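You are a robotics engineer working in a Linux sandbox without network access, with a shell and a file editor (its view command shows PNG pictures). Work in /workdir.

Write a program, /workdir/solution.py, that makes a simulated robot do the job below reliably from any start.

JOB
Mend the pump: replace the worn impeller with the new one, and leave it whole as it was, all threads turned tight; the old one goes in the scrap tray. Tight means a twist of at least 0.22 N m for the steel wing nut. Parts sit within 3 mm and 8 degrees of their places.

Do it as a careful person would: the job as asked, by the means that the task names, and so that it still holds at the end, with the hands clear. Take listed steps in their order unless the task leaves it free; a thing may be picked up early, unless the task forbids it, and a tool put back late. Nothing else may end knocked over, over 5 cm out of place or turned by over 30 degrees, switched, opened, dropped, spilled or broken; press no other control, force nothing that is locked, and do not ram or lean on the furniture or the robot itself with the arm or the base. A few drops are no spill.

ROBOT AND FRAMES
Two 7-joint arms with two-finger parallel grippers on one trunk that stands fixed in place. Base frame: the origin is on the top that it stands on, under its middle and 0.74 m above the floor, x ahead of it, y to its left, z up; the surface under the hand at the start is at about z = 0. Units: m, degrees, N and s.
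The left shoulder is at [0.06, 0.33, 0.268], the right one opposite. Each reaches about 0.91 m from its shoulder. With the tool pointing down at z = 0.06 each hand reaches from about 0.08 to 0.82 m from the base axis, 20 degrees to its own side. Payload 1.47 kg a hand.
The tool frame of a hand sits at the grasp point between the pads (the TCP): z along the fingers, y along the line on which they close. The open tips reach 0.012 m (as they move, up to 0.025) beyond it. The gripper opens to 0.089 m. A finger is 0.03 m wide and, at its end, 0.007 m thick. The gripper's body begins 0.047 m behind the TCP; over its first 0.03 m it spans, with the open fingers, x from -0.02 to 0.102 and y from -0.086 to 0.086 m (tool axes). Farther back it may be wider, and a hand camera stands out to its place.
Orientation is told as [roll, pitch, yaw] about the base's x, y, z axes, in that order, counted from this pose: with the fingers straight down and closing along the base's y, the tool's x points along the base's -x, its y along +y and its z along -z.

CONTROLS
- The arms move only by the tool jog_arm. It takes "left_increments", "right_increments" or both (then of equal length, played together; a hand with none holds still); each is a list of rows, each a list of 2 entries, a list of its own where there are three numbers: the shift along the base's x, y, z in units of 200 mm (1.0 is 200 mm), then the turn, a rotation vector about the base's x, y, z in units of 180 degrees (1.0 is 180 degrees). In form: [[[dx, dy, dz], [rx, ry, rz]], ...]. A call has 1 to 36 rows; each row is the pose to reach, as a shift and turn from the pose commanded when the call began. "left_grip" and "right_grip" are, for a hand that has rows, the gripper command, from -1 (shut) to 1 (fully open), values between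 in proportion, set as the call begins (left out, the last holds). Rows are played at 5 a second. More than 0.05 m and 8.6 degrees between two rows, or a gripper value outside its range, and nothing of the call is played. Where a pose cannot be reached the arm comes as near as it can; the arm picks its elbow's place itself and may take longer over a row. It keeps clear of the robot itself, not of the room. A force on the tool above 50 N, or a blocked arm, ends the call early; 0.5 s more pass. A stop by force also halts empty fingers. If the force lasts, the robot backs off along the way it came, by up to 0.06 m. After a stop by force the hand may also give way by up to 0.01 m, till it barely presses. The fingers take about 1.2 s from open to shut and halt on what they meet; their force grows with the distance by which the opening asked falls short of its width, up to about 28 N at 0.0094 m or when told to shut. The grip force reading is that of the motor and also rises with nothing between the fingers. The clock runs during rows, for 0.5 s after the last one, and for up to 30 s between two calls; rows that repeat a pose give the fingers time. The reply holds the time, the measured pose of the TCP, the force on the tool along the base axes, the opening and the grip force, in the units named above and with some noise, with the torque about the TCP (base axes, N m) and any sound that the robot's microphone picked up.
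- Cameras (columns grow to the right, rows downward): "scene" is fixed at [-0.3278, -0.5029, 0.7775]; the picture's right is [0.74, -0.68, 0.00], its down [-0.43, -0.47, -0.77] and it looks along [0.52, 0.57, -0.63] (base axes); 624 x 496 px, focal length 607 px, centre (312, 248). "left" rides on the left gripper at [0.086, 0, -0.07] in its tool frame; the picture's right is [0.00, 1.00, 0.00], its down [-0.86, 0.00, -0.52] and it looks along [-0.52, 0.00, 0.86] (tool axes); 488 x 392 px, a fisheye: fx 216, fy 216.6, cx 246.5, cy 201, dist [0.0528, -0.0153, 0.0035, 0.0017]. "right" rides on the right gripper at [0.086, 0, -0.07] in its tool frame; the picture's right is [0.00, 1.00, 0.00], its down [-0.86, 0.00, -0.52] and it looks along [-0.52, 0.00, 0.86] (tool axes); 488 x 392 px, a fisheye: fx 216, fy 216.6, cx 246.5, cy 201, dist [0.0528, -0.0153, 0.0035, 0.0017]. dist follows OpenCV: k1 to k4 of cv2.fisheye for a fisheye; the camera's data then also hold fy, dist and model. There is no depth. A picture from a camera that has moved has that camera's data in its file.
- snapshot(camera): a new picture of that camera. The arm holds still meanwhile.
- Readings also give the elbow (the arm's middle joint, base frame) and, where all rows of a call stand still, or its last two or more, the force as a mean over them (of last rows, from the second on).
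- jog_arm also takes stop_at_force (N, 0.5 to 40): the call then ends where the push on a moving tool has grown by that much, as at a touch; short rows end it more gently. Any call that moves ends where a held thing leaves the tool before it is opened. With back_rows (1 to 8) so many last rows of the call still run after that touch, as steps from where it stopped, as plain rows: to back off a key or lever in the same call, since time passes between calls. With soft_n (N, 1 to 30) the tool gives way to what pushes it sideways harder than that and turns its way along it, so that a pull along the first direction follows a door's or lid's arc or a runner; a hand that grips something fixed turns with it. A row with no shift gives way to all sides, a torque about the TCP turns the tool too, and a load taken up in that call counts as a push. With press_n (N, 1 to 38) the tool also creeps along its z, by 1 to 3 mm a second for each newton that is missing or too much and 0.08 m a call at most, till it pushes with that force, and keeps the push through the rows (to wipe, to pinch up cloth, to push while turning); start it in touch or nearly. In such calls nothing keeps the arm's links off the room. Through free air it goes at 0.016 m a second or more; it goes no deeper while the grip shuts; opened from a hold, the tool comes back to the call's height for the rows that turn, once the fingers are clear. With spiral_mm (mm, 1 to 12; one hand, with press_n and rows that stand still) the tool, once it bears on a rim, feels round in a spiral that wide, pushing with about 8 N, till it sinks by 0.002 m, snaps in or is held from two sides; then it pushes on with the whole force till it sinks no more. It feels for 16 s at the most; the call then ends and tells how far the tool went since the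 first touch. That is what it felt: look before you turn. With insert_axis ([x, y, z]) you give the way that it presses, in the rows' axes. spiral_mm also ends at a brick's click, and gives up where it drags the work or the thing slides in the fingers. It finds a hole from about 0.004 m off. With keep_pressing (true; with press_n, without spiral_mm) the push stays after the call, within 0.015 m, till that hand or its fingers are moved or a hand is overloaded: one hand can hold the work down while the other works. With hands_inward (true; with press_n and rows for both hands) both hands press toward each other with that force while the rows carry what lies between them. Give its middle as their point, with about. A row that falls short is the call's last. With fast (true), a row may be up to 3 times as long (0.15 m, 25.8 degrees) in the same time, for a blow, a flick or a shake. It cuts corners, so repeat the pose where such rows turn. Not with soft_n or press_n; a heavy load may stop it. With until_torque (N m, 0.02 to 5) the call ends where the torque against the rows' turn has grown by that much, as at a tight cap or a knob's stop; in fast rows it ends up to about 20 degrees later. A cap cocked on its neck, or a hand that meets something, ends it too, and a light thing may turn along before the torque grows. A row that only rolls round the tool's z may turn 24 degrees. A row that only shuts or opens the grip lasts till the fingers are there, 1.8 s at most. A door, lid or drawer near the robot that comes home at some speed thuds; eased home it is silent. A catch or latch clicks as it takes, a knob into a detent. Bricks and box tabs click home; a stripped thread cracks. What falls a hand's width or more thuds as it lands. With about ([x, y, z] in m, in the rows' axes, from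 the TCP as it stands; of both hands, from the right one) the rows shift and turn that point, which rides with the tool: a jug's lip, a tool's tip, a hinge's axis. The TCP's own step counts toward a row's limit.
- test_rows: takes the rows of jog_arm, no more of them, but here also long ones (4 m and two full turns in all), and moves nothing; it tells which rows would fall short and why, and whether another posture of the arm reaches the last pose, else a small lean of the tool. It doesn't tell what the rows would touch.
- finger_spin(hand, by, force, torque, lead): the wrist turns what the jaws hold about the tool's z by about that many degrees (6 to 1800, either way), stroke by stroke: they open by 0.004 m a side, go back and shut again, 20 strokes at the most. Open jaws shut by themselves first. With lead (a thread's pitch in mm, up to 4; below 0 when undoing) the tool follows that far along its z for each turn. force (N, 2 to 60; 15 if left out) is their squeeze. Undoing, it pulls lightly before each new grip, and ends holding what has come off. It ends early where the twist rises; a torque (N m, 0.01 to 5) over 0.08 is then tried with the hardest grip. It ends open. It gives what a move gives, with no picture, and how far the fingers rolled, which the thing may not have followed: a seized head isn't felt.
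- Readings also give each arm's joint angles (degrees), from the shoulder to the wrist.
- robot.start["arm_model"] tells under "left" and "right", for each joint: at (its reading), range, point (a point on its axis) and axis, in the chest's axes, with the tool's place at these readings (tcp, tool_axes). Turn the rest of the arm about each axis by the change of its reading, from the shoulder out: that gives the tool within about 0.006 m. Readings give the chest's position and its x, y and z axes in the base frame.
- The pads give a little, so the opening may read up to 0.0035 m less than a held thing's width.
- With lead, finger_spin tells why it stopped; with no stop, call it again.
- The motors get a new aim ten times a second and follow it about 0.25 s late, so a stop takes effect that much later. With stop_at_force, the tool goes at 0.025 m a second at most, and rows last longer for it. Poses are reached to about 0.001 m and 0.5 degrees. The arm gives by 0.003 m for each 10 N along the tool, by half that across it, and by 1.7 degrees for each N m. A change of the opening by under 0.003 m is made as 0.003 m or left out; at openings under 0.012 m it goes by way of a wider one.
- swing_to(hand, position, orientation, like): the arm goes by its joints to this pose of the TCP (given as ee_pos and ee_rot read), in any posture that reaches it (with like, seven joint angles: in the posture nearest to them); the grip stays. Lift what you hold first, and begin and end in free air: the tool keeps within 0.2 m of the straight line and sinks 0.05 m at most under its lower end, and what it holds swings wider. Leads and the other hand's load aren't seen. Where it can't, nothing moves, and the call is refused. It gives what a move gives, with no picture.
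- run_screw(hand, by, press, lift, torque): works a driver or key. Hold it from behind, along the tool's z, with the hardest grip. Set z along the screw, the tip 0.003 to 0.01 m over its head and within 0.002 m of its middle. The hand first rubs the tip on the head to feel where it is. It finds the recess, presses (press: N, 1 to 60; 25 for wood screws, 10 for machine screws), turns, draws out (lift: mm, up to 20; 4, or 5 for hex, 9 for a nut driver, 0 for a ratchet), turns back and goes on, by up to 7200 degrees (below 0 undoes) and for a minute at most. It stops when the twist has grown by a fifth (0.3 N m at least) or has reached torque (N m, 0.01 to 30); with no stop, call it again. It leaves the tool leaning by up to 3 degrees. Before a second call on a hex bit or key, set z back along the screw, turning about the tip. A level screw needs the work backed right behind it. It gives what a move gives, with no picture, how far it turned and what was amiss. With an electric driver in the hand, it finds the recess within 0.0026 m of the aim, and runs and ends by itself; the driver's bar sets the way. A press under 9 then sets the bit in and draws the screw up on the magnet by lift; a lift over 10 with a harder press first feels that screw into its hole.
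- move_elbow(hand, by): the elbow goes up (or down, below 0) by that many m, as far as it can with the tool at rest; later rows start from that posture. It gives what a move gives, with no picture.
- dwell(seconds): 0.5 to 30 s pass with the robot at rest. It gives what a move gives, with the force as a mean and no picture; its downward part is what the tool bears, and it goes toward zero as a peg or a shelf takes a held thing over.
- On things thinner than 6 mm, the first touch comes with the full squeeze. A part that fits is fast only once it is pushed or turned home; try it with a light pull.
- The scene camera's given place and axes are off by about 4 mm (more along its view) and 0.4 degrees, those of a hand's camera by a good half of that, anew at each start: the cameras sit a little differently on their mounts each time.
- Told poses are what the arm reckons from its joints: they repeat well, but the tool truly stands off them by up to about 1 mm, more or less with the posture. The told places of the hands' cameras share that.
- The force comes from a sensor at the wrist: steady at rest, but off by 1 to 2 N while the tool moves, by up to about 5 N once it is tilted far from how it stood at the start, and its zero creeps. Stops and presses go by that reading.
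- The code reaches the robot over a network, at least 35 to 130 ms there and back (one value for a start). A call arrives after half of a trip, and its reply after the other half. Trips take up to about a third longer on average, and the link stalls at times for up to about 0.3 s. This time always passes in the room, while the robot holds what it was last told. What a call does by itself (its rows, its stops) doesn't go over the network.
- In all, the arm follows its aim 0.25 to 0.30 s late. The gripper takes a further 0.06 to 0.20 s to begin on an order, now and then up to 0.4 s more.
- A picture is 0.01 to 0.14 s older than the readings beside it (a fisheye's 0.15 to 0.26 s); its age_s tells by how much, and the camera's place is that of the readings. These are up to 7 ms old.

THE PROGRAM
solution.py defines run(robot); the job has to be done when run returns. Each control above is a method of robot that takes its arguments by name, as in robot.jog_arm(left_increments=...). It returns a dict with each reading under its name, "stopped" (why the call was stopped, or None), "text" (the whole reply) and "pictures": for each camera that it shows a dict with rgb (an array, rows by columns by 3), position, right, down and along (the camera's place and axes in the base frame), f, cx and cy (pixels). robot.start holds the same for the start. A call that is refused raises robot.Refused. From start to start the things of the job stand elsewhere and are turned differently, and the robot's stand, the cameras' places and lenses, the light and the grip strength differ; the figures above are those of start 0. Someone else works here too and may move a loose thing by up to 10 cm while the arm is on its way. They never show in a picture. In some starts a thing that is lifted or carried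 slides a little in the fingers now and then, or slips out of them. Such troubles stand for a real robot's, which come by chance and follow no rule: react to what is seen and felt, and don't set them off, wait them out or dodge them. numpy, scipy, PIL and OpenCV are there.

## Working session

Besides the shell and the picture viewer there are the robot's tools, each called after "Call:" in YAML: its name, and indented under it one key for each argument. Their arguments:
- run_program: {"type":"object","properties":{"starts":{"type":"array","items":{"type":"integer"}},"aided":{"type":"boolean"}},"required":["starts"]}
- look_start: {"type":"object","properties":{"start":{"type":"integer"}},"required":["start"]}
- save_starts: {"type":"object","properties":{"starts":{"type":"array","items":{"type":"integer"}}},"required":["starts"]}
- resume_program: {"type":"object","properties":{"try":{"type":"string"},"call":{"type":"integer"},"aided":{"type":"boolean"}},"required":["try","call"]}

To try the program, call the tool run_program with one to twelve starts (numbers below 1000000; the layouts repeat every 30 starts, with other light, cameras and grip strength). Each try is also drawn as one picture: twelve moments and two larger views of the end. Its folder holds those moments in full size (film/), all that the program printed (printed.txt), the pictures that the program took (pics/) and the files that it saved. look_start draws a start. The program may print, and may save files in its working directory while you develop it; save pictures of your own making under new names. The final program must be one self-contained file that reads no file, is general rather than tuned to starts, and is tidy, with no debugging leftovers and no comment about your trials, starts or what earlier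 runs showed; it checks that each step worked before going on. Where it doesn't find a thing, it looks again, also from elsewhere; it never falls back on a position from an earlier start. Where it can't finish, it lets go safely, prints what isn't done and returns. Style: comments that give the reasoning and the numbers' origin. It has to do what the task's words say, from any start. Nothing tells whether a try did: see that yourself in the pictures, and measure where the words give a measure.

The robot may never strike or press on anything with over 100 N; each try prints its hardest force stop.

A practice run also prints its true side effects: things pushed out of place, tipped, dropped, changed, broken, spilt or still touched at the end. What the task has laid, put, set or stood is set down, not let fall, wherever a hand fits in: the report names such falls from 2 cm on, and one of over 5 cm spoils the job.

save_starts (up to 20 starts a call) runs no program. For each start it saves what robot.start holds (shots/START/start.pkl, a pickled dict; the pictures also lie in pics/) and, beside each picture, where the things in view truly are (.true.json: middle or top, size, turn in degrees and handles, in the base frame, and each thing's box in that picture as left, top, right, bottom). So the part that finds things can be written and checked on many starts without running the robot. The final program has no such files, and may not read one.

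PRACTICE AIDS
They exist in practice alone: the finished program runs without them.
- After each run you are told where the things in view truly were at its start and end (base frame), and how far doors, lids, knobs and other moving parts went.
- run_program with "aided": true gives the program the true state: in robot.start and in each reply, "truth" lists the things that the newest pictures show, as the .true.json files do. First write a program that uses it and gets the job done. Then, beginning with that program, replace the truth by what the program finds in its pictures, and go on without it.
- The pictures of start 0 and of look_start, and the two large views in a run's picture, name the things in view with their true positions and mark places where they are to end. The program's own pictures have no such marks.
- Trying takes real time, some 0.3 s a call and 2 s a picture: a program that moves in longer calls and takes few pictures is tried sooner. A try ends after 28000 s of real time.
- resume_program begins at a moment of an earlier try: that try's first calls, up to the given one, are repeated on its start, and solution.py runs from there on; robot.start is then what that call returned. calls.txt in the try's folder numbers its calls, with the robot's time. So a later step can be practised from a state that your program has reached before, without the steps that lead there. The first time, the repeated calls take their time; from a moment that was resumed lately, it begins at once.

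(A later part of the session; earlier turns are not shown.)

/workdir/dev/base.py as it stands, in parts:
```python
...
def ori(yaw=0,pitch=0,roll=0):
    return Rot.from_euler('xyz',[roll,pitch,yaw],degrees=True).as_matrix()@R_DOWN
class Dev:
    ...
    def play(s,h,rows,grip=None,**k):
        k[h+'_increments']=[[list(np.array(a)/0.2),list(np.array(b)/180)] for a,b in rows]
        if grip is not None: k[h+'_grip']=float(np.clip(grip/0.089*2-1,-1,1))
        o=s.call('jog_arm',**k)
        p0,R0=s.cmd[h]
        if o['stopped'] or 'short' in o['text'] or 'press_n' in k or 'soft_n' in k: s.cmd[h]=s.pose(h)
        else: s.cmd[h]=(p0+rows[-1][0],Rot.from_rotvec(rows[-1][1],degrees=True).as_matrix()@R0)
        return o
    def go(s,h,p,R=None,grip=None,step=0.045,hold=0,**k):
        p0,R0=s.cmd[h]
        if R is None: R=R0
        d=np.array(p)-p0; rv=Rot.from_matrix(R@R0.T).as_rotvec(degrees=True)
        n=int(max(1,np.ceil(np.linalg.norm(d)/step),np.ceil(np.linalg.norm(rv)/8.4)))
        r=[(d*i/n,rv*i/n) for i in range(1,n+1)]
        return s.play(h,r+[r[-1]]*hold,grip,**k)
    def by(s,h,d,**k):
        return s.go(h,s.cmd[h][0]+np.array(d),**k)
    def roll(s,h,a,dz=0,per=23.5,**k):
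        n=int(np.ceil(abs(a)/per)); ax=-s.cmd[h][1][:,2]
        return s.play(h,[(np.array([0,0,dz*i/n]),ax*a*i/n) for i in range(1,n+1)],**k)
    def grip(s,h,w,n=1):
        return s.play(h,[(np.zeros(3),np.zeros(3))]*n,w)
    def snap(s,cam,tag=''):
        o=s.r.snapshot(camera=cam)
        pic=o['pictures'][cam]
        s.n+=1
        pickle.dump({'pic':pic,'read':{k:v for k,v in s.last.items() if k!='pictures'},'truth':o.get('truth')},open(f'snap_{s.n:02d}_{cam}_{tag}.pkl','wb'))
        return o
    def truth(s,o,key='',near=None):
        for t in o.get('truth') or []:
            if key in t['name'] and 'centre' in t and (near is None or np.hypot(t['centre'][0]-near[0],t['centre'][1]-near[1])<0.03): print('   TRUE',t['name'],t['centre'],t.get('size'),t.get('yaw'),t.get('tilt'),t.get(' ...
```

```bash
cd /workdir; ls -la --time-style=full-iso runs; cat runs/*6_start0/printed.txt; cat runs/*_start1/printed.txt
```

```text
total 36
drwxr-xr-x 9 agent agent 4096 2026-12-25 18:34:07.960684427 +0000 .
drwxr-xr-x 7 agent agent 4096 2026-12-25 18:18:57.792725301 +0000 ..
drwxr-xr-x 4 agent agent 4096 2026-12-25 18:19:34.136723669 +0000 003_start0
drwxr-xr-x 4 agent agent 4096 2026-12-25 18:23:48.356712252 +0000 004_start0
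drwxr-xr-x 4 agent agent 4096 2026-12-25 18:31:59.492690196 +0000 005_start0
drwxr-xr-x 4 agent agent 4096 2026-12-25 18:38:05.660673752 +0000 006_start0
drwxr-xr-x 4 agent agent 4096 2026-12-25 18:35:29.924680746 +0000 006_start1
drwxr-xr-x 4 agent agent 4096 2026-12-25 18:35:28.760680798 +0000 006_start2
drwxr-xr-x 4 agent agent 4096 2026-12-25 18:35:29.916680746 +0000 006_start3
jog l t 2.8 (2) [0.2375, 0.0498, 0.2395] [0.0, -0.2, 90.1] F [-0.1, 0.2, 0.2] T [-0.02, 0.0, 0.0] w 0.042 0.0 J [34, -29, 19, 140, 10, 67, -41]
jog l t 3.6 (3) [0.2372, 0.0497, 0.1957] [0.0, -0.1, 90.0] F [0.1, 0.2, 0.6] T [-0.03, 0.01, 0.0] w 0.042 0.1 J [35, -26, 21, 146, 10, 59, -41]
jog l t 5.8 (10) [0.2371, 0.0501, 0.1954] [-0.1, 0.0, 90.0] F [1.5, 0.2, 0.2] T [-0.03, -0.04, 0.0] w 0.0148 27.5 J [35, -27, 21, 146, 10, 59, -41]
jog l t 8.4 (21) [0.2372, 0.0501, 0.196] [-0.1, 0.0, -44.9] F [0.3, 0.5, 1.1] T [-0.1, 0.05, 0.01] w 0.0148 27.6 J [-9, -50, 56, 143, 42, 74, 156]
   TRUE steel wing nut [0.237, 0.05, 0.177] [0.035, 0.015, 0.02] 134.0 0 [0.168, 0.187]
jog l t 9.9 (25) [0.2372, 0.0502, 0.1959] [-0.1, 0.0, -44.9] F [-0.1, 0.4, 0.3] T [-0.06, -0.01, -0.01] w 0.0428 0.0 J [-9, -50, 56, 143, 42, 74, 156]
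refused row 1 steps farther than a row can; nothing moved
jog l t 13.9 (28) [0.2372, 0.05, 0.1957] [-0.3, 0.0, -45.3] F [0.2, 0.2, 0.6] T [-0.01, 0.02, 0.01] w 0.0428 0.1 J [59, -25, -2, 146, 0, 58, -167]
jog l t 15.5 (31) [0.2371, 0.0503, 0.1964] [-0.3, 0.0, -45.0] F [0.2, 0.4, 0.5] T [-0.01, -0.02, 0.0] w 0.0148 28.1 J [59, -25, -2, 146, 0, 58, -166]
jog l t 19.4 (46) [0.2371, 0.0502, 0.1974] [-0.1, 0.1, -44.8] F [-0.3, 0.4, 0.9] T [-0.06, -0.03, 0.01] w 0.0148 27.2 J [-9, -50, 56, 143, 41, 74, 156]
   TRUE steel wing nut [0.237, 0.05, 0.178] [0.035, 0.015, 0.02] 134.0 0 [0.169, 0.188]
jog l t 21.0 (50) [0.2371, 0.0502, 0.1974] [-0.1, 0.1, -44.9] F [-0.1, 0.2, 0.3] T [-0.01, -0.01, 0.0] w 0.0428 0.1 J [-9, -50, 56, 143, 41, 75, 156]
refused row 1 steps farther than a row can; nothing moved
jog l t 24.9 (53) [0.237, 0.0497, 0.197] [0.1, 0.1, -45.1] F [-0.3, 0.0, 0.4] T [0.01, -0.03, 0.0] w 0.0428 0.1 J [61, -25, -3, 146, -1, 58, -165]
jog l t 26.3 (57) [0.2372, 0.05, 0.197] [0.1, 0.1, -45.1] F [0.8, 1.3, 0.2] T [-0.01, -0.04, 0.0] w 0.0148 27.8 J [61, -25, -3, 146, -1, 58, -165]
jog l t 30.1 (74) [0.2372, 0.0502, 0.1979] [-0.3, -0.1, -44.9] F [0.1, 0.4, 0.6] T [-0.02, -0.04, 0.0] w 0.0148 28.1 J [-8, -49, 56, 143, 41, 74, 157]
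   TRUE steel wing nut [0.237, 0.05, 0.179] [0.035, 0.015, 0.02] 133.0 0 [0.17, 0.189]
jog l t 31.5 (78) [0.2372, 0.0502, 0.1978] [-0.2, -0.1, -44.9] F [-0.3, 0.3, 0.1] T [-0.04, -0.03, 0.0] w 0.0428 0.1 J [-8, -49, 56, 143, 41, 74, 156]
refused row 1 steps farther than a row can; nothing moved
jog l t 35.4 (82) [0.2369, 0.0501, 0.1976] [-0.2, -0.1, -45.1] F [-0.2, 0.2, -0.2] T [-0.02, -0.02, 0.01] w 0.0428 0.0 J [61, -25, -3, 146, -1, 58, -166]
jog l t 37.0 (87) [0.237, 0.0503, 0.1975] [-0.2, -0.1, -44.9] F [0.7, 1.0, -0.1] T [0.01, -0.04, -0.01] w 0.0148 27.4 J [61, -25, -3, 146, -1, 58, -165]
jog l t 40.8 (103) [0.2371, 0.0503, 0.1986] [0.0, 0.1, -44.8] F [-0.3, 1.4, 0.1] T [-0.09, 0.05, -0.03] w 0.0148 27.9 J [-9, -49, 56, 143, 41, 74, 157]
   TRUE steel wing nut [0.237, 0.05, 0.18] [0.035, 0.015, 0.02] 133.0 0 [0.171, 0.19]
jog l t 42.0 (110) [0.2371, 0.0504, 0.1986] [-0.1, 0.1, -44.8] F [-0.1, 0.4, 0.2] T [0.02, 0.01, 0.04] w 0.0148 28.2 J [-9, -49, 56, 143, 41, 74, 157]
   TEXT ["stopped in row 2 (left hand): the force on the tool changed by as much as was asked; the commanded pose now lies on the row's line, as far along as the tool got"]
jog l t 42.8 (112) [0.2371, 0.0503, 0.1986] [0.0, 0.2, -44.8] F [-0.3, 3.3, -0.9] T [0.01, -0.03, 0.02] w 0.0148 28.1 J [-9, -49, 56, 143, 40, 74, 157]
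jog l t 44.3 (115) [0.2371, 0.0495, 0.1992] [0.0, 0.2, -44.8] F [0.0, 0.0, 0.2] T [0.02, 0.0, 0.01] w 0.0428 0.0 J [-9, -49, 56, 143, 40, 74, 157]
refused row 1 steps farther than a row can; nothing moved
jog l t 48.2 (119) [0.237, 0.0493, 0.1991] [0.1, 0.0, -45.2] F [-0.4, 0.2, 0.2] T [-0.02, -0.05, 0.0] w 0.0428 0.1 J [61, -25, -3, 146, -2, 59, -165]
jog l t 49.8 (122) [0.2373, 0.0498, 0.1989] [0.2, 0.0, -45.1] F [1.6, 2.0, 0.4] T [0.01, -0.06, -0.01] w 0.0148 27.7 J [61, -25, -3, 146, -2, 59, -165]
jog l t 53.8 (138) [0.2372, 0.0497, 0.1997] [-0.1, -0.1, -44.9] F [2.3, 2.6, 0.2] T [-0.01, -0.05, -0.02] w 0.0148 28.2 J [-8, -49, 55, 143, 40, 74, 157]
   TRUE steel wing nut [0.237, 0.05, 0.181] [0.035, 0.015, 0.02] 132.0 0 [0.172, 0.191]
jog l t 55.0 (144) [0.2373, 0.0497, 0.1997] [-0.1, -0.1, -44.9] F [0.4, 0.7, 0.0] T [-0.02, -0.02, 0.05] w 0.0148 28.4 J [-8, -49, 55, 143, 40, 74, 157]
   TEXT ["stopped in row 2 (left hand): the force on the tool changed by as much as was asked; the commanded pose now lies on the row's line, as far along as the tool got"]
jog l t 55.8 (147) [0.2373, 0.0497, 0.1997] [-0.1, -0.1, -45.0] F [0.3, 0.5, 0.0] T [-0.03, -0.01, 0.05] w 0.0148 28.1 J [-8, -49, 55, 143, 40, 74, 157]
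jog l t 57.2 (149) [0.2366, 0.0491, 0.1997] [-0.1, -0.1, -45.0] F [-0.1, 0.2, 0.0] T [-0.03, -0.02, 0.01] w 0.0428 0.0 J [-8, -49, 55, 143, 40, 74, 157]
refused row 1 steps farther than a row can; nothing moved
jog l t 61.2 (153) [0.2365, 0.0495, 0.1999] [-0.2, 0.1, -45.1] F [-0.2, 0.0, 0.0] T [0.02, -0.03, 0.01] w 0.0428 0.0 J [62, -25, -4, 146, -2, 59, -165]
jog l t 62.6 (158) [0.2369, 0.0502, 0.1998] [-0.1, 0.1, -44.9] F [1.6, 1.9, 0.2] T [0.04, -0.06, 0.01] w 0.0148 28.1 J [62, -25, -4, 146, -2, 59, -165]
jog l t 66.4 (176) [0.2371, 0.0498, 0.2008] [0.0, 0.2, -44.8] F [1.0, 1.2, 0.3] T [0.01, -0.01, -0.02] w 0.0148 28.4 J [-8, -48, 55, 143, 39, 74, 157]
   TRUE steel wing nut [0.237, 0.05, 0.182] [0.035, 0.015, 0.02] 131.0 0 [0.173, 0.192]
jog l t 67.6 (182) [0.2371, 0.0498, 0.2008] [-0.1, 0.2, -44.9] F [0.2, 0.2, 0.2] T [0.02, 0.0, 0.04] w 0.0148 28.5 J [-8, -48, 55, 143, 39, 74, 157]
   TEXT ["stopped in row 2 (left hand): the force on the tool changed by as much as was asked; the commanded pose now lies on the row's line, as far along as the tool got"]
jog l t 68.4 (185) [0.2371, 0.0498, 0.2008] [-0.1, 0.2, -44.9] F [0.0, 0.0, 0.2] T [0.0, 0.0, 0.04] w 0.0148 27.7 J [-8, -48, 55, 143, 39, 74, 157]
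jog l t 69.8 (187) [0.2371, 0.0499, 0.2008] [-0.1, 0.2, -44.9] F [-0.1, 0.0, 0.0] T [0.0, -0.01, 0.0] w 0.0428 0.1 J [-8, -48, 55, 143, 39, 74, 157]
refused row 1 steps farther than a row can; nothing moved
jog l t 73.8 (190) [0.2368, 0.0497, 0.201] [-0.1, -0.1, -45.1] F [-0.3, 0.0, 0.1] T [0.0, -0.04, -0.01] w 0.0428 0.0 J [62, -25, -4, 146, -2, 59, -165]
jog l t 75.4 (194) [0.237, 0.05, 0.2011] [-0.1, -0.1, -45.0] F [0.5, 1.0, 0.1] T [0.01, -0.06, -0.02] w 0.0148 28.0 J [62, -25, -4, 146, -2, 59, -165]
jog l t 79.2 (209) [0.2368, 0.0503, 0.2025] [0.0, -0.1, -44.9] F [0.1, 0.0, 0.1] T [-0.01, 0.01, 0.0] w 0.0148 28.2 J [-7, -48, 54, 143, 39, 74, 158]
   TRUE steel wing nut [0.237, 0.05, 0.183] [0.035, 0.015, 0.02] 130.0 0 [0.174, 0.193]
jog l t 80.5 (213) [0.2364, 0.0498, 0.206] [0.0, -0.2, -45.2] F [-0.4, 0.0, -0.3] T [0.01, -0.06, 0.0] w 0.0148 28.0 J [-7, -48, 54, 142, 39, 74, 158]
jog l t 81.3 (215) [0.2364, 0.0496, 0.2366] [0.0, -0.2, -45.1] F [0.1, -0.2, 0.0] T [0.02, 0.03, -0.01] w 0.0148 27.8 J [-7, -49, 51, 139, 36, 79, 158]
   TRUE steel wing nut [0.236, 0.05, 0.218] [0.035, 0.015, 0.02] 130.0 0 [0.208, 0.228]
jog l t 3.0 (2) [0.2367, 0.0495, 0.2403] [0.1, 0.0, 90.1] F [0.1, -0.2, 0.0] T [0.03, 0.01, 0.0] w 0.0416 0.1 J [54, -27, 3, 141, 1, 66, -33]
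jog l t 3.8 (3) [0.2372, 0.0505, 0.1959] [0.3, -0.1, 90.0] F [0.1, 0.2, 0.5] T [-0.02, 0.04, 0.0] w 0.0416 0.1 J [53, -25, 3, 146, 1, 58, -34]
jog l t 5.3 (6) [0.2372, 0.0502, 0.1958] [0.2, 0.0, 90.0] F [0.6, -0.2, 0.4] T [0.03, 0.01, 0.0] w 0.0148 28.0 J [53, -25, 3, 146, 1, 58, -33]
jog l t 8.0 (18) [0.2373, 0.0501, 0.1963] [-0.2, 0.0, -44.7] F [0.4, -0.1, 0.7] T [-0.03, 0.01, 0.04] w 0.0148 27.5 J [12, -33, 41, 145, 24, 63, 171]
   TRUE steel wing nut [0.237, 0.05, 0.177] [0.035, 0.015, 0.02] 135.0 0 [0.168, 0.187]
jog l t 9.2 (23) [0.2373, 0.0501, 0.1962] [-0.2, 0.0, -44.7] F [0.3, -0.1, 0.1] T [0.0, 0.05, 0.0] w 0.0248 0.1 J [12, -33, 41, 145, 24, 63, 171]
jog l t 10.2 (24) [0.2371, 0.0498, 0.2265] [-0.2, -0.1, -44.8] F [-0.2, 0.1, 0.0] T [-0.01, -0.03, -0.01] w 0.0248 0.0 J [8, -37, 42, 141, 26, 70, 169]
jog l t 12.8 (25) [0.2369, 0.0496, 0.2263] [-0.1, 0.1, 89.6] F [0.0, -0.8, 0.4] T [0.1, 0.01, -0.01] w 0.0248 0.1 J [53, -27, 3, 143, 1, 64, -34]
jog l t 14.0 (27) [0.2559, 0.0688, 0.2247] [0.0, 0.0, 90.2] F [0.1, -0.4, 0.4] T [0.07, 0.01, 0.01] w 0.0 22.2 J [52, -28, 1, 143, 0, 64, -37]
jog l t 14.8 (27) [0.2516, 0.0719, 0.2245] [0.0, 0.1, 90.2] F [0.1, -0.4, -0.1] T [0.06, 0.01, 0.0] w 0.0 22.4 J [52, -29, 1, 144, 0, 64, -37]
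jog l t 16.5 (29) [0.2511, 0.072, 0.1973] [0.0, 0.0, 90.2] F [0.3, -0.2, 0.1] T [0.04, 0.04, 0.0] w 0.0 21.9 J [52, -27, 1, 148, 0, 59, -37]
jog l t 19.5 (39) [0.2497, 0.0676, 0.2029] [-0.1, 0.7, 89.8] F [-7.8, -7.0, 6.3] T [-0.02, 0.08, -0.09] w 0.0 22.8 J [51, -27, 2, 147, 1, 59, -37]
   TRUE steel wing nut [0.253, 0.053, 0.177] [0.035, 0.015, 0.02] -120.0 1 [0.167, 0.187]
jog l t 22.6 (51) [0.2545, 0.0674, 0.204] [-0.6, 0.9, 90.1] F [4.1, -9.6, 3.5] T [-0.14, -0.05, 0.0] w 0.0 22.0 J [50, -27, 3, 147, 1, 59, -37]
jog l t 25.6 (74) [0.251, 0.0723, 0.2004] [0.0, 0.1, 90.2] F [0.2, -0.3, 0.2] T [0.05, 0.01, 0.0] w 0.0 22.5 J [50, -28, 2, 148, 1, 59, -37]
```

```bash
cd /workdir; cat > dev/e5.py <<'E'
def run(robot):
    d=Dev(robot)
    def test(h,p,yaw,z=0.035):
        p0,R0=d.cmd[h]
        rv=np.array([0,0,yaw/180])
        rows=[[list((np.array([p[0],p[1],zz])-p0)/0.2),list(rv)] for zz in (0.30,z)]
        o=robot.test_rows(**{h+'_increments':rows})
        return o
    d.go('left',[0.33,0.25,0.39],ori(0),show=False); d.go('right',[0.33,-0.2,0.39],ori(0),show=False)
    P=[(0.053,-0.136),(0.01,-0.22),(0.098,-0.216),(0.032,-0.115),(0.14,-0.128),(0.136,-0.203)]
    o=test('right',P[0],0); print({k:v for k,v in o.items() if k!='truth'})
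    for p in P:
        for yaw in(-180,-90,0,90):
            print('R',p,yaw,test('right',p,yaw)['text'].replace('\n',' | '))
    d.go('right',[0.33,-0.6,0.39],ori(0),show=False); d.go('left',[0.25,-0.1,0.39],ori(0),show=False); 
    for p in P:
        for yaw in(-90,0,90,180):
            print('L',p,yaw,test('left',p,yaw)['text'].replace('\n',' | '))
    d.go('left',[0.33,-0.25,0.45],ori(0),show=False); d.snap('left')
    d.go('left',[0.33,0.05,0.45],ori(0),show=False); d.snap('left')
E
cat dev/base.py dev/e5.py > solution.py
```

```text
(no output)
```

Call:
run_program:
  starts: [0]

```text
start 0: the program ran to its end; ended at 18 s after 57 calls; force stops 0; side effects: none; picture: runs/007_start0/film.png
truly, at the start (base frame, m): pump gasket middle [0.175, 0.05, 0.101], turned -90.0 degrees; new impeller middle [0.053, -0.136, 0.013], turned 57.0 degrees; pump housing middle [0.184, 0.042, 0.129], turned -90.0 degrees; pump strainer middle [0.175, 0.05, 0.164], turned -90.0 degrees; steel wing nut middle [0.237, 0.05, 0.177], turned -90.0 degrees; steel wing nut middle [0.144, 0.104, 0.177], turned -90.0 degrees; steel wing nut middle [0.144, -0.004, 0.177], turned -90.0 degrees; scrap tray top [0.225, -0.113, 0.004], turned 84.0 degrees; pump leaflet middle [0.463, 0.07, 0.133], turned -92.0 degrees; pump motor middle [0.175, 0.05, 0.088], turned -90.0 degrees; scrap tray middle [0.225, -0.113, 0.014], turned -96.0 degrees
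truly, at the end (base frame, m): pump gasket middle [0.175, 0.05, 0.101], turned -90.0 degrees; new impeller middle [0.053, -0.136, 0.013], turned 57.0 degrees; pump housing middle [0.184, 0.042, 0.129], turned -90.0 degrees; pump strainer middle [0.175, 0.05, 0.164], turned -90.0 degrees; steel wing nut middle [0.237, 0.05, 0.177], turned -90.0 degrees; steel wing nut middle [0.144, 0.104, 0.177], turned -90.0 degrees; steel wing nut middle [0.144, -0.004, 0.177], turned -90.0 degrees; scrap tray top [0.225, -0.113, 0.004], turned 84.0 degrees; mailer leaflet middle [0.534, -0.71, 0.133], turned -90.0 degrees; pump leaflet middle [0.463, 0.07, 0.133], turned -92.0 degrees; green mailer left lid wing middle [0.274, -0.614, 0.002], turned to 0.0 degrees (shut 90.0, open 0.0); green mailer tuck flap middle [0.353, -0.71, 0.002], turned to -0.0 degrees (shut 90.0, open 0.0); green mailer lid middle [0.275, -0.71, 0.002], turned to -0.0 degrees (shut 90.0, open 0.0); slide box middle [0.28, -0.46, 0.01], turned -94.0 degrees; green mailer left back ear middle [0.191, -0.607, 0.002], turned to 0.0 degrees (shut 90.0, open 0.0); pump motor middle [0.175, 0.05, 0.088], turned -90.0 degrees
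truly, parts that move: green mailer left lid wing turns from 90 (shut) to 0 (open) degrees: 0 at the start, 0 to 0 on the way, 0 at the end; green mailer tuck flap turns from 90 (shut) to 0 (open) degrees: -0 at the start, -0 to -0 on the way, -0 at the end; green mailer lid turns from 90 (shut) to 0 (open) degrees: -0 at the start, -0 to -0 on the way, -0 at the end; green mailer left back ear turns from 90 (shut) to 0 (open) degrees: 0 at the start, 0 to 0 on the way, 0 at the end; green mailer back wall turns from 90 (shut) to 0 (open) degrees: -0 at the start, -0 to -0 on the way, -0 at the end
short: row 1, 2 (row 1: the arm would meet the other arm; short by 0.031 m and 0.0 degrees; no clear posture reaches the last pose from here)
L (0.01, -0.22) 90 left hand would fall short: row 2 (row 2: the arm would meet the other arm; short by 0.225 m and 0.0 degrees; no clear posture reaches the last pose from here; it does with the tool turned by [-21.0, -21.0, 0.0] degrees about the base axes)
L (0.01, -0.22) 180 left hand would fall short: row 1, 2 (row 1: the arm would meet the other arm; short by 0.031 m and 20.0 degrees; no clear posture reaches the last pose from here)
L (0.098, -0.216) -90 left hand would fall short: row 2 (row 2: the arm would meet the other arm; short by 0.173 m and 0.0 degrees; another posture of the arm reaches the last pose)
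L (0.098, -0.216) 0 left hand would fall short: row 2 (row 2: the arm would meet the other arm; short by 0.262 m and 0.0 degrees; no clear posture reaches the last pose from here)
L (0.098, -0.216) 90 left hand would fall short: row 2 (row 2: the arm would meet the other arm; short by 0.222 m and 0.0 degrees; no clear posture reaches the last pose from here; it does with the tool turned by [-30.0, 0.0, 0.0] degrees about the base axes)
L (0.098, -0.216) 180 left hand would fall short: row 2 (row 2: the arm would meet the other arm; short by 0.262 m and 0.0 degrees; no clear posture reaches the last pose from here)
L (0.032, -0.115) -90 left hand would fall short: row 2 (row 2: joint 1, 7 at its end (1 is at the shoulder); short by 0.123 m and 0.0 degrees; no clear posture reaches the last pose from here; it does with the tool turned by [0.0, 15.0, 0.0] degrees about the base axes)
L (0.032, -0.115) 0 every row is in reach
L (0.032, -0.115) 90 every row is in reach
L (0.032, -0.115) 180 every row is in reach
L (0.14, -0.128) -90 left hand would fall short: row 2 (row 2: joint 1, 7 at its end (1 is at the shoulder); short by 0.155 m and 0.0 degrees; another posture of the arm reaches the last pose)
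L (0.14, -0.128) 0 every row is in reach
L (0.14, -0.128) 90 every row is in reach
L (0.14, -0.128) 180 every row is in reach
L (0.136, -0.203) -90 every row is in reach
L (0.136, -0.203) 0 every row is in reach
L (0.136, -0.203) 90 left hand would fall short: row 2 (row 2: the arm would meet the other arm; short by 0.195 m and 0.0 degrees; no clear posture reaches the last pose from here; it does with the tool turned by [-15.0, 0.0, 0.0] degrees about the base axes)
L (0.136, -0.203) 180 every row is in reach
```

```bash
cd /workdir; sed -e 's/the arm/arm/g; s/right hand//; s/left hand//; s/(1 is at the shoulder)//g; s/ degrees/°/g' runs/007_start0/printed.txt | cut -c1-330
```

```text
{'stopped': None, 'text': 'every row is in reach', 'every row is in reach': '', 'pictures': {}}
R (0.053, -0.136) -180  would fall short: row 2 (row 2: arm would meet the robot's body; short by 0.006 m and 0.0°; another posture of arm reaches the last pose)
R (0.053, -0.136) -90 every row is in reach
R (0.053, -0.136) 0 every row is in reach
R (0.053, -0.136) 90 every row is in reach
R (0.01, -0.22) -180  would fall short: row 1, 2 (row 1: arm would meet the robot's body; short by 0.016 m and 9.0°; no clear posture reaches the last pose from here)
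R (0.01, -0.22) -90  would fall short: row 2 (row 2: arm would meet the robot's body; short by 0.112 m and 0.0°; no clear posture reaches the last pose from here; it does with the tool turned by [0.0, -15.0, 0.0]° about the base axes)
R (0.01, -0.22) 0  would fall short: row 1, 2 (row 1: arm would meet the robot's body; short by 0.01 m and 0.0°; no clear posture reaches the last pose from here)
R (0.01, -0.22) 90  would fall short: row 2 (row 2: arm would meet the robot's body; short by 0.217 m and 0.0°; no clear posture reaches the last pose from here; it does with the tool turned by [-21.0, -21.0, 0.0]° about the base axes)
R (0.098, -0.216) -180  would fall short: row 2 (row 2: arm would meet the robot's body; short by 0.251 m and 0.0°; no clear posture reaches the last pose from here)
R (0.098, -0.216) -90  would fall short: row 2 (row 2: arm would meet the robot's body; short by 0.108 m and 0.0°; another posture of arm reaches the last pose)
R (0.098, -0.216) 0  would fall short: row 2 (row 2: arm would meet the robot's body; short by 0.242 m and 0.0°; no clear posture reaches the last pose from here)
R (0.098, -0.216) 90  would fall short: row 2 (row 2: arm would meet the robot's body; short by 0.224 m and 0.0°; no clear posture reaches the last pose from here; it does with the tool turned by [-30.0, 0.0, 0.0]° about the base axes)
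R (0.032, -0.115) -180 every row is in reach
R (0.032, -0.115) -90  would fall short: row 2 (row 2: arm would meet the robot's body; short by 0.008 m and 0.0°; no clear posture reaches the last pose from here; it does with the tool turned by [0.0, 15.0, 0.0]° about the base axes)
R (0.032, -0.115) 0 every row is in reach
R (0.032, -0.115) 90 every row is in reach
R (0.14, -0.128) -180 every row is in reach
R (0.14, -0.128) -90 every row is in reach
R (0.14, -0.128) 0 every row is in reach
R (0.14, -0.128) 90 every row is in reach
R (0.136, -0.203) -180  would fall short: row 2 (row 2: joint 2, 4 at its end ; short by 0.053 m and 0.0°; another posture of arm reaches the last pose)
R (0.136, -0.203) -90  would fall short: row 2 (row 2: joint 2, 4 at its end ; short by 0.053 m and 0.0°; another posture of arm reaches the last pose)
R (0.136, -0.203) 0  would fall short: row 2 (row 2: joint 2, 4 at its end ; short by 0.053 m and 0.0°; another posture of arm reaches the last pose)
R (0.136, -0.203) 90  would fall short: row 2 (row 2: arm would meet the robot's body; short by 0.185 m and 0.0°; no clear posture reaches the last pose from here; it does with the tool turned by [-15.0, 0.0, 0.0]° about the base axes)
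L (0.053, -0.136) -90  would fall short: row 2 (row 2: joint 1, 7 at its end ; short by 0.177 m and 0.0°; another posture of arm reaches the last pose)
L (0.053, -0.136) 0 every row is in reach
L (0.053, -0.136) 90 every row is in reach
L (0.053, -0.136) 180 every row is in reach
L (0.01, -0.22) -90  would fall short: row 2 (row 2: arm would meet the other arm; short by 0.197 m and 0.0°; no clear posture reaches the last pose from here; it does with the tool turned by [-11.0, -11.0, 0.0]° about the base axes)
L (0.01, -0.22) 0  would fall short: row 1, 2 (row 1: arm would meet the other arm; short by 0.031 m and 0.0°; no clear posture reaches the last pose from here)
L (0.01, -0.22) 90  would fall short: row 2 (row 2: arm would meet the other arm; short by 0.225 m and 0.0°; no clear posture reaches the last pose from here; it does with the tool turned by [-21.0, -21.0, 0.0]° about the base axes)
L (0.01, -0.22) 180  would fall short: row 1, 2 (row 1: arm would meet the other arm; short by 0.031 m and 20.0°; no clear posture reaches the last pose from here)
L (0.098, -0.216) -90  would fall short: row 2 (row 2: arm would meet the other arm; short by 0.173 m and 0.0°; another posture of arm reaches the last pose)
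L (0.098, -0.216) 0  would fall short: row 2 (row 2: arm would meet the other arm; short by 0.262 m and 0.0°; no clear posture reaches the last pose from here)
L (0.098, -0.216) 90  would fall short: row 2 (row 2: arm would meet the other arm; short by 0.222 m and 0.0°; no clear posture reaches the last pose from here; it does with the tool turned by [-30.0, 0.0, 0.0]° about the base axes)
L (0.098, -0.216) 180  would fall short: row 2 (row 2: arm would meet the other arm; short by 0.262 m and 0.0°; no clear posture reaches the last pose from here)
L (0.032, -0.115) -90  would fall short: row 2 (row 2: joint 1, 7 at its end ; short by 0.123 m and 0.0°; no clear posture reaches the last pose from here; it does with the tool turned by [0.0, 15.0, 0.0]° about the base axes)
L (0.032, -0.115) 0 every row is in reach
L (0.032, -0.115) 90 every row is in reach
L (0.032, -0.115) 180 every row is in reach
L (0.14, -0.128) -90  would fall short: row 2 (row 2: joint 1, 7 at its end ; short by 0.155 m and 0.0°; another posture of arm reaches the last pose)
L (0.14, -0.128) 0 every row is in reach
L (0.14, -0.128) 90 every row is in reach
L (0.14, -0.128) 180 every row is in reach
L (0.136, -0.203) -90 every row is in reach
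L (0.136, -0.203) 0 every row is in reach
L (0.136, -0.203) 90  would fall short: row 2 (row 2: arm would meet the other arm; short by 0.195 m and 0.0°; no clear posture reaches the last pose from here; it does with the tool turned by [-15.0, 0.0, 0.0]° about the base axes)
L (0.136, -0.203) 180 every row is in reach
```

```bash
cd /workdir; cat > dev/geo.py <<'E'
import numpy as np, cv2, pickle, json
def project(pic,P):
    P=np.asarray(P,float)
    A=np.array([pic['right'],pic['down'],pic['along']],float)
    q=(P-np.array(pic['position']))@A.T
    if 'dist' in pic:
        r=np.hypot(q[...,0],q[...,1])+1e-12; th=np.arctan2(r,q[...,2]); k=pic['dist']; t2=th*th
        td=th*(1+t2*(k[0]+t2*(k[1]+t2*(k[2]+t2*k[3]))))
        return np.stack([pic['cx']+pic['f']*td*q[...,0]/r,pic['cy']+pic['fy']*td*q[...,1]/r],-1)
    return np.stack([pic['cx']+pic['f']*q[...,0]/q[...,2],pic['cy']+pic['f']*q[...,1]/q[...,2]],-1)
def top(pic,c,half,z,res):
    # picture up = +x, picture left = +y
    hx,hy=(half,half) if np.isscalar(half) else half
    X,Y=np.meshgrid(np.arange(c[0]+hx,c[0]-hx,-res),np.arange(c[1]+hy,c[1]-hy,-res),indexing='ij')
    uv=project(pic,np.stack([X,Y,np.full_like(X,z)],-1)).astype(np.float32)
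    return cv2.remap(pic['rgb'],uv[...,0],uv[...,1],cv2.INTER_CUBIC)
def load(f):
    if f.endswith('.pkl'): return pickle.load(open(f,'rb'))['pic']
    p=json.load(open(f[:-4]+'.json')); p['rgb']=np.ascontiguousarray(cv2.imread(f)[:,:,::-1]); return p
E
python3 - <<'E'
import sys; sys.path.insert(0,'dev')
from geo import *
ims=[]
for f in ['runs/007_start0/snap_01_left_.pkl','runs/007_start0/snap_02_left_.pkl']:
    im=top(load(f),(0.25,-0.1),(0.45,0.7),0,0.0015)
    for x in np.arange(-0.1,0.7,0.1):
        v=int((0.7-x)/0.0015); cv2.line(im,(0,v),(2000,v),(255,255,0),1); cv2.putText(im,'%.1f'%x,(2,v),0,0.4,(255,255,255))
    for y in np.arange(-0.7,0.6,0.1):
        u=int((0.6-y)/0.0015); cv2.line(im,(u,0),(u,2000),(255,255,0),1); cv2.putText(im,'%.1f'%y,(u,12),0,0.4,(255,255,255))
    ims.append(im)
cv2.imwrite('pics/a.png',np.vstack(ims)[:,:,::-1])
E
```

```text
(no output)
```

View /workdir/pics/a.png

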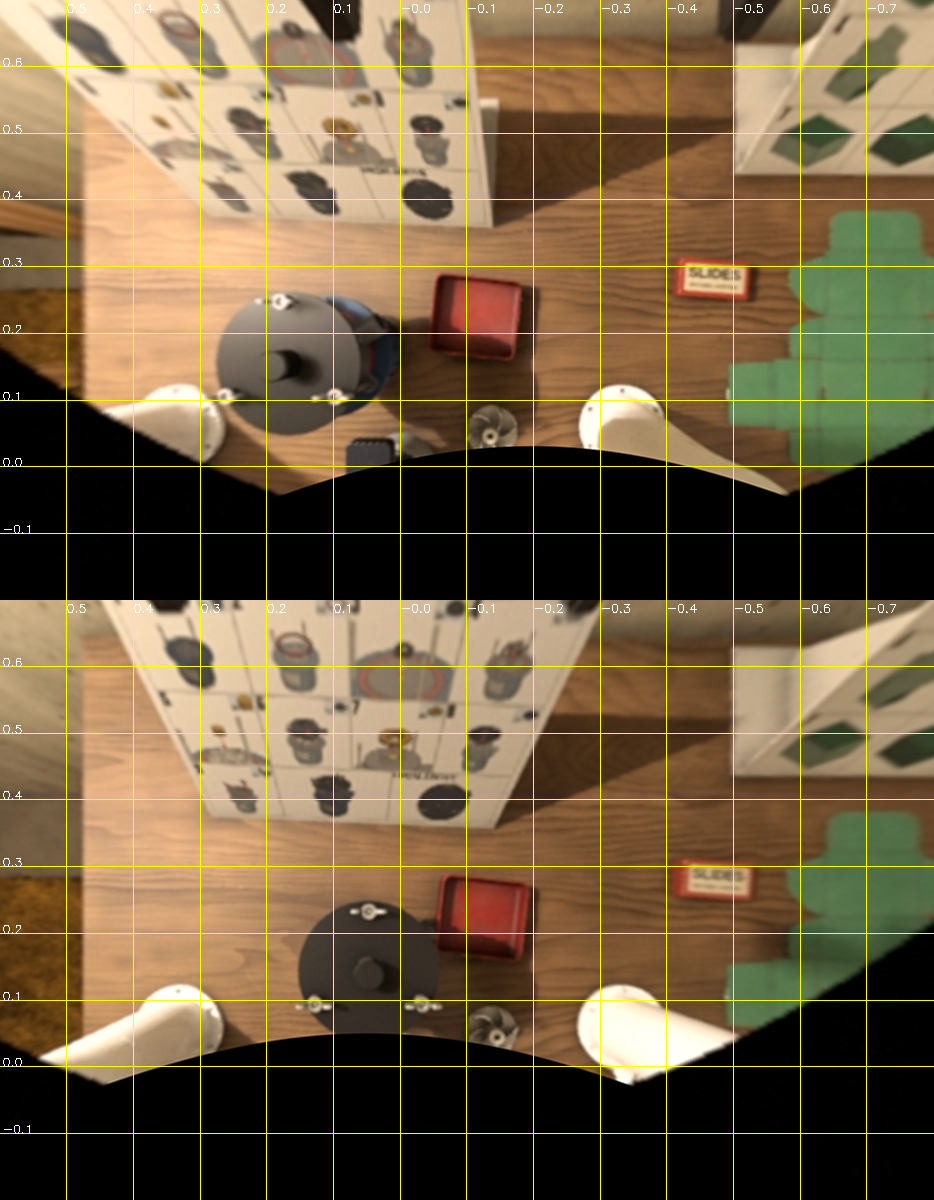

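```bash
cd /workdir; cat > dev/e6.py <<'E'
def run(robot):
    d=Dev(robot); H='right'
    d.go('left',[0.30,0.40,0.42],ori(0),show=False)
    C=np.array([0.175,0.05])
    nuts=[C+0.062*np.array([np.cos(a),np.sin(a)]) for a in np.radians([0,120,240])]
    parks=[(0.33,-0.24),(0.33,-0.29),(0.33,-0.34)]
    d.go(H,[0.23,-0.0,0.30],ori(-90),grip=0.042,show=False)
    yaw=-90
    for k,N in enumerate(nuts):
        d.go(H,[*N,0.25],ori(-90),grip=0.042,show=False)
        d.roll(H,-180)
        d.snap(H,'above')
        d.go(H,[*N,0.1955],ori(-270),hold=1)
        d.grip(H,0.0)
        d.roll(H,330,0.0009,until_torque=1.0)
        turns=330/360
        loose=[0.0,0.017,0.017][k]
        for i in range(7):
            d.grip(H,0.042) if i<1 else d.play(H,[(np.zeros(3),np.zeros(3))],0.042,show=False)
            d.roll(H,-360,show=(i==0))
            w=loose if i<4 else 0.0
            d.play(H,[(np.zeros(3),np.zeros(3))],w,show=(i==0))
            if i<4:
                d.roll(H,360,0.001); turns+=1
                continue
            free=False
            for j in range(4):
                d.roll(H,90,0.00025,show=False); turns+=0.25
                z=d.cmd[H][0][2]
                o=d.by(H,[0,0,0.003],stop_at_force=3,step=0.0015,show=False)
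                if not o['stopped']: free=True; break
                d.go(H,[*N,z],show=False)
            print('turns',turns,free)
            d.truth(d.snap(H,'nut'),'nut',N)
            if free: break
        z=d.cmd[H][0][2]
        d.go(H,[*N,0.25])
        d.snap(H,'held')
        y=np.degrees(np.arctan2(-d.cmd[H][1][1,0],-d.cmd[H][1][0,0])); print('yaw',y)
        d.roll(H,-((y+90)%360 if (y+90)%360<200 else (y+90)%360-360),show=False)
        d.go(H,[*parks[k],0.25],ori(-90),show=False)
        d.go(H,[*parks[k],0.04],ori(-90),show=False)
        d.go(H,[*parks[k],0.02],ori(-90),stop_at_force=2,step=0.004)
        d.grip(H,0.03)
        d.go(H,[*parks[k],0.07],show=False)
        d.truth(d.snap(H,'parked'),'nut',parks[k])
        d.go(H,[*parks[k],0.25],show=False)
    d.go(H,[*C,0.25],ori(-90),grip=0.05,show=False)
    d.snap(H,'strainer')
    d.go(H,[*C,0.196],ori(-90),hold=1)
    d.grip(H,0.0)
    d.go(H,[*C,0.215],stop_at_force=12,step=0.005)
    d.go(H,[*C,0.27],hold=3)
    d.truth(d.snap(H,'strainer'),'pump')
    d.snap('scene')
    S=(0.52,-0.32)
    d.go(H,[0.3,-0.25,0.27],show=False)
    d.go(H,[*S,0.27],show=False)
    d.go(H,[*S,0.07],show=False)
    d.go(H,[*S,0.03],stop_at_force=2,step=0.004)
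    d.grip(H,0.05)
    d.go(H,[*S,0.12],show=False)
    d.snap(H,'strainer')
    d.go(H,[*S,0.27],show=False)
    d.go(H,[0.3,-0.25,0.27],show=False)
    d.go(H,[*C,0.22],grip=0.089,show=False)
    d.truth(d.snap(H,'housing'))
    d.go(H,[C[0],C[1]-0.06,0.22],show=False)
    d.snap(H,'housing')
    d.snap('scene')
E
cat dev/base.py dev/e6.py > solution.py
```

```text
(no output)
```

Call:
run_program:
  starts: [0]
  aided: true

```text
start 0: the program ran to its end; ended at 331 s after 186 calls; force stops 0; side effects: none; picture: runs/008_start0/film.png
truly, at the start (base frame, m): pump gasket middle [0.175, 0.05, 0.101], turned -90.0 degrees; new impeller middle [0.053, -0.136, 0.013], turned 57.0 degrees; pump housing middle [0.184, 0.042, 0.129], turned -90.0 degrees; pump strainer middle [0.175, 0.05, 0.164], turned -90.0 degrees; steel wing nut middle [0.237, 0.05, 0.177], turned -90.0 degrees; steel wing nut middle [0.144, 0.104, 0.177], turned -90.0 degrees; steel wing nut middle [0.144, -0.004, 0.177], turned -90.0 degrees; scrap tray top [0.225, -0.113, 0.004], turned 84.0 degrees; pump leaflet middle [0.463, 0.07, 0.133], turned -92.0 degrees; pump motor middle [0.175, 0.05, 0.088], turned -90.0 degrees; scrap tray middle [0.225, -0.113, 0.014], turned -96.0 degrees
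truly, at the end (base frame, m): pump gasket middle [0.175, 0.05, 0.102], turned -90.0 degrees; new impeller middle [0.053, -0.136, 0.013], turned 57.0 degrees; pump housing middle [0.184, 0.042, 0.129], turned -90.0 degrees; wear ring middle [0.175, 0.05, 0.155], turned -90.0 degrees; pump strainer middle [0.519, -0.32, 0.025], turned -90.0 degrees; impeller cap middle [0.175, 0.05, 0.145], turned -90.0 degrees; steel wing nut middle [0.331, -0.242, 0.01], turned 88.0 degrees; steel wing nut middle [0.33, -0.29, 0.01], turned 71.0 degrees; steel wing nut middle [0.33, -0.342, 0.01], turned 70.0 degrees; worn impeller middle [0.175, 0.05, 0.125], turned -90.0 degrees; scrap tray top [0.225, -0.113, 0.004], turned 84.0 degrees; pump motor middle [0.175, 0.05, 0.088], turned -90.0 degrees; scrap tray middle [0.225, -0.113, 0.014], turned -96.0 degrees; pump leaflet middle [0.463, 0.07, 0.133], turned -92.0 degrees
truly, parts that move: green mailer left inner wall turns from 90 (shut) to 0 (open) degrees: -0 at the start, -0 to -0 on the way, -0 at the end; green mailer left lid wing turns from 90 (shut) to 0 (open) degrees: 0 at the start, 0 to 0 on the way, 0 at the end; green mailer left wall top turns from 90 (shut) to 0 (open) degrees: -0 at the start, -0 to -0 on the way, -0 at the end; green mailer left back ear turns from 90 (shut) to 0 (open) degrees: 0 at the start, 0 to 0 on the way, 0 at the end; green mailer left outer wall turns from 90 (shut) to 0 (open) degrees: -0 at the start, -0 to -0 on the way, -0 at the end; green mailer tuck flap turns from 90 (shut) to 0 (open) degrees: -0 at the start, -0 to -0 on the way, -0 at the end
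0.0 J [32, -15, 38, 134, 11, 57, -26]
jog r t 307.8 (733) [0.1751, 0.0493, 0.1964] [0.0, 0.2, -90.0] F [-0.3, -0.1, 0.4] T [0.01, -0.04, -0.01] w 0.03 27.6 J [32, -15, 38, 134, 11, 57, -26]
jog r t 309.2 (735) [0.1754, 0.0497, 0.2144] [0.0, 0.1, -90.0] F [0.3, -0.2, -1.1] T [0.01, 0.05, -0.02] w 0.03 28.4 J [30, -17, 40, 132, 12, 61, -27]
jog r t 310.9 (737) [0.1755, 0.0501, 0.2696] [0.0, 0.2, -90.0] F [-0.2, -0.2, -1.0] T [0.03, -0.02, -0.02] w 0.03 28.2 J [30, -19, 37, 125, 12, 70, -28]
   TRUE pump gasket [0.175, 0.05, 0.102] [0.112, 0.112, 0.003] -90.0 0 [0.1, 0.103]
   TRUE pump housing [0.184, 0.042, 0.129] [0.142, 0.124, 0.052] -90.0 0 [0.103, 0.155]
   TRUE pump strainer [0.176, 0.051, 0.237] [0.146, 0.146, 0.05] -90.0 0 [0.212, 0.262]
   TRUE pump motor [0.175, 0.05, 0.088] [0.148, 0.148, 0.175] -90.0 0 [0.0, 0.175]
   TRUE pump leaflet [0.463, 0.07, 0.133] [0.42, 0.193, 0.265] -92.0 0 [0.0, 0.265]
jog r t 319.6 (751) [0.5194, -0.3198, 0.0577] [0.0, 0.2, -90.0] F [-0.1, 0.2, 0.7] T [0.01, 0.01, -0.01] w 0.03 27.8 J [14, 14, -13, 130, 6, 35, -93]
   TEXT ["stopped in row 6 (right hand): the force on the tool changed by as much as was asked; the commanded pose now lies on the row's line, as far along as the tool got"]
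jog r t 320.9 (753) [0.5194, -0.3199, 0.0576] [0.0, 0.2, -90.1] F [0.0, 0.1, 0.4] T [-0.03, 0.02, -0.02] w 0.05 0.2 J [14, 14, -13, 130, 6, 35, -93]
   TRUE pump gasket [0.175, 0.05, 0.102] [0.112, 0.112, 0.003] -90.0 0 [0.1, 0.103]
   TRUE new impeller [0.053, -0.136, 0.013] [0.076, 0.076, 0.026] 57.0 0 [0.0, 0.026]
   TRUE pump housing [0.184, 0.042, 0.129] [0.142, 0.124, 0.052] -90.0 0 [0.103, 0.155]
   TRUE wear ring [0.175, 0.05, 0.155] [0.057, 0.057, 0.014] -90.0 0 [0.148, 0.162]
   TRUE pump strainer [0.519, -0.32, 0.025] [0.146, 0.146, 0.05] -90.0 0 [0.0, 0.05]
   TRUE impeller cap [0.175, 0.05, 0.145] [0.018, 0.018, 0.012] -90.0 0 [0.139, 0.151]
   TRUE steel wing nut [0.331, -0.242, 0.01] [0.035, 0.015, 0.02] 88.0 0 [0.0, 0.02]
   TRUE steel wing nut [0.33, -0.29, 0.01] [0.035, 0.015, 0.02] 71.0 0 [0.0, 0.02]
   TRUE steel wing nut [0.33, -0.342, 0.01] [0.035, 0.015, 0.02] 70.0 0 [0.0, 0.02]
   TRUE worn impeller [0.175, 0.05, 0.125] [0.076, 0.076, 0.026] -90.0 0 [0.112, 0.138]
   TRUE pump motor [0.175, 0.05, 0.088] [0.148, 0.148, 0.175] -90.0 0 [0.0, 0.175]
   TRUE scrap tray [0.225, -0.113, 0.014] [0.125, 0.115, 0.028] -96.0 0 [0.0, 0.028]
   TRUE pump leaflet [0.463, 0.07, 0.133] [0.42, 0.193, 0.265] -92.0 0 [0.0, 0.265]
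```

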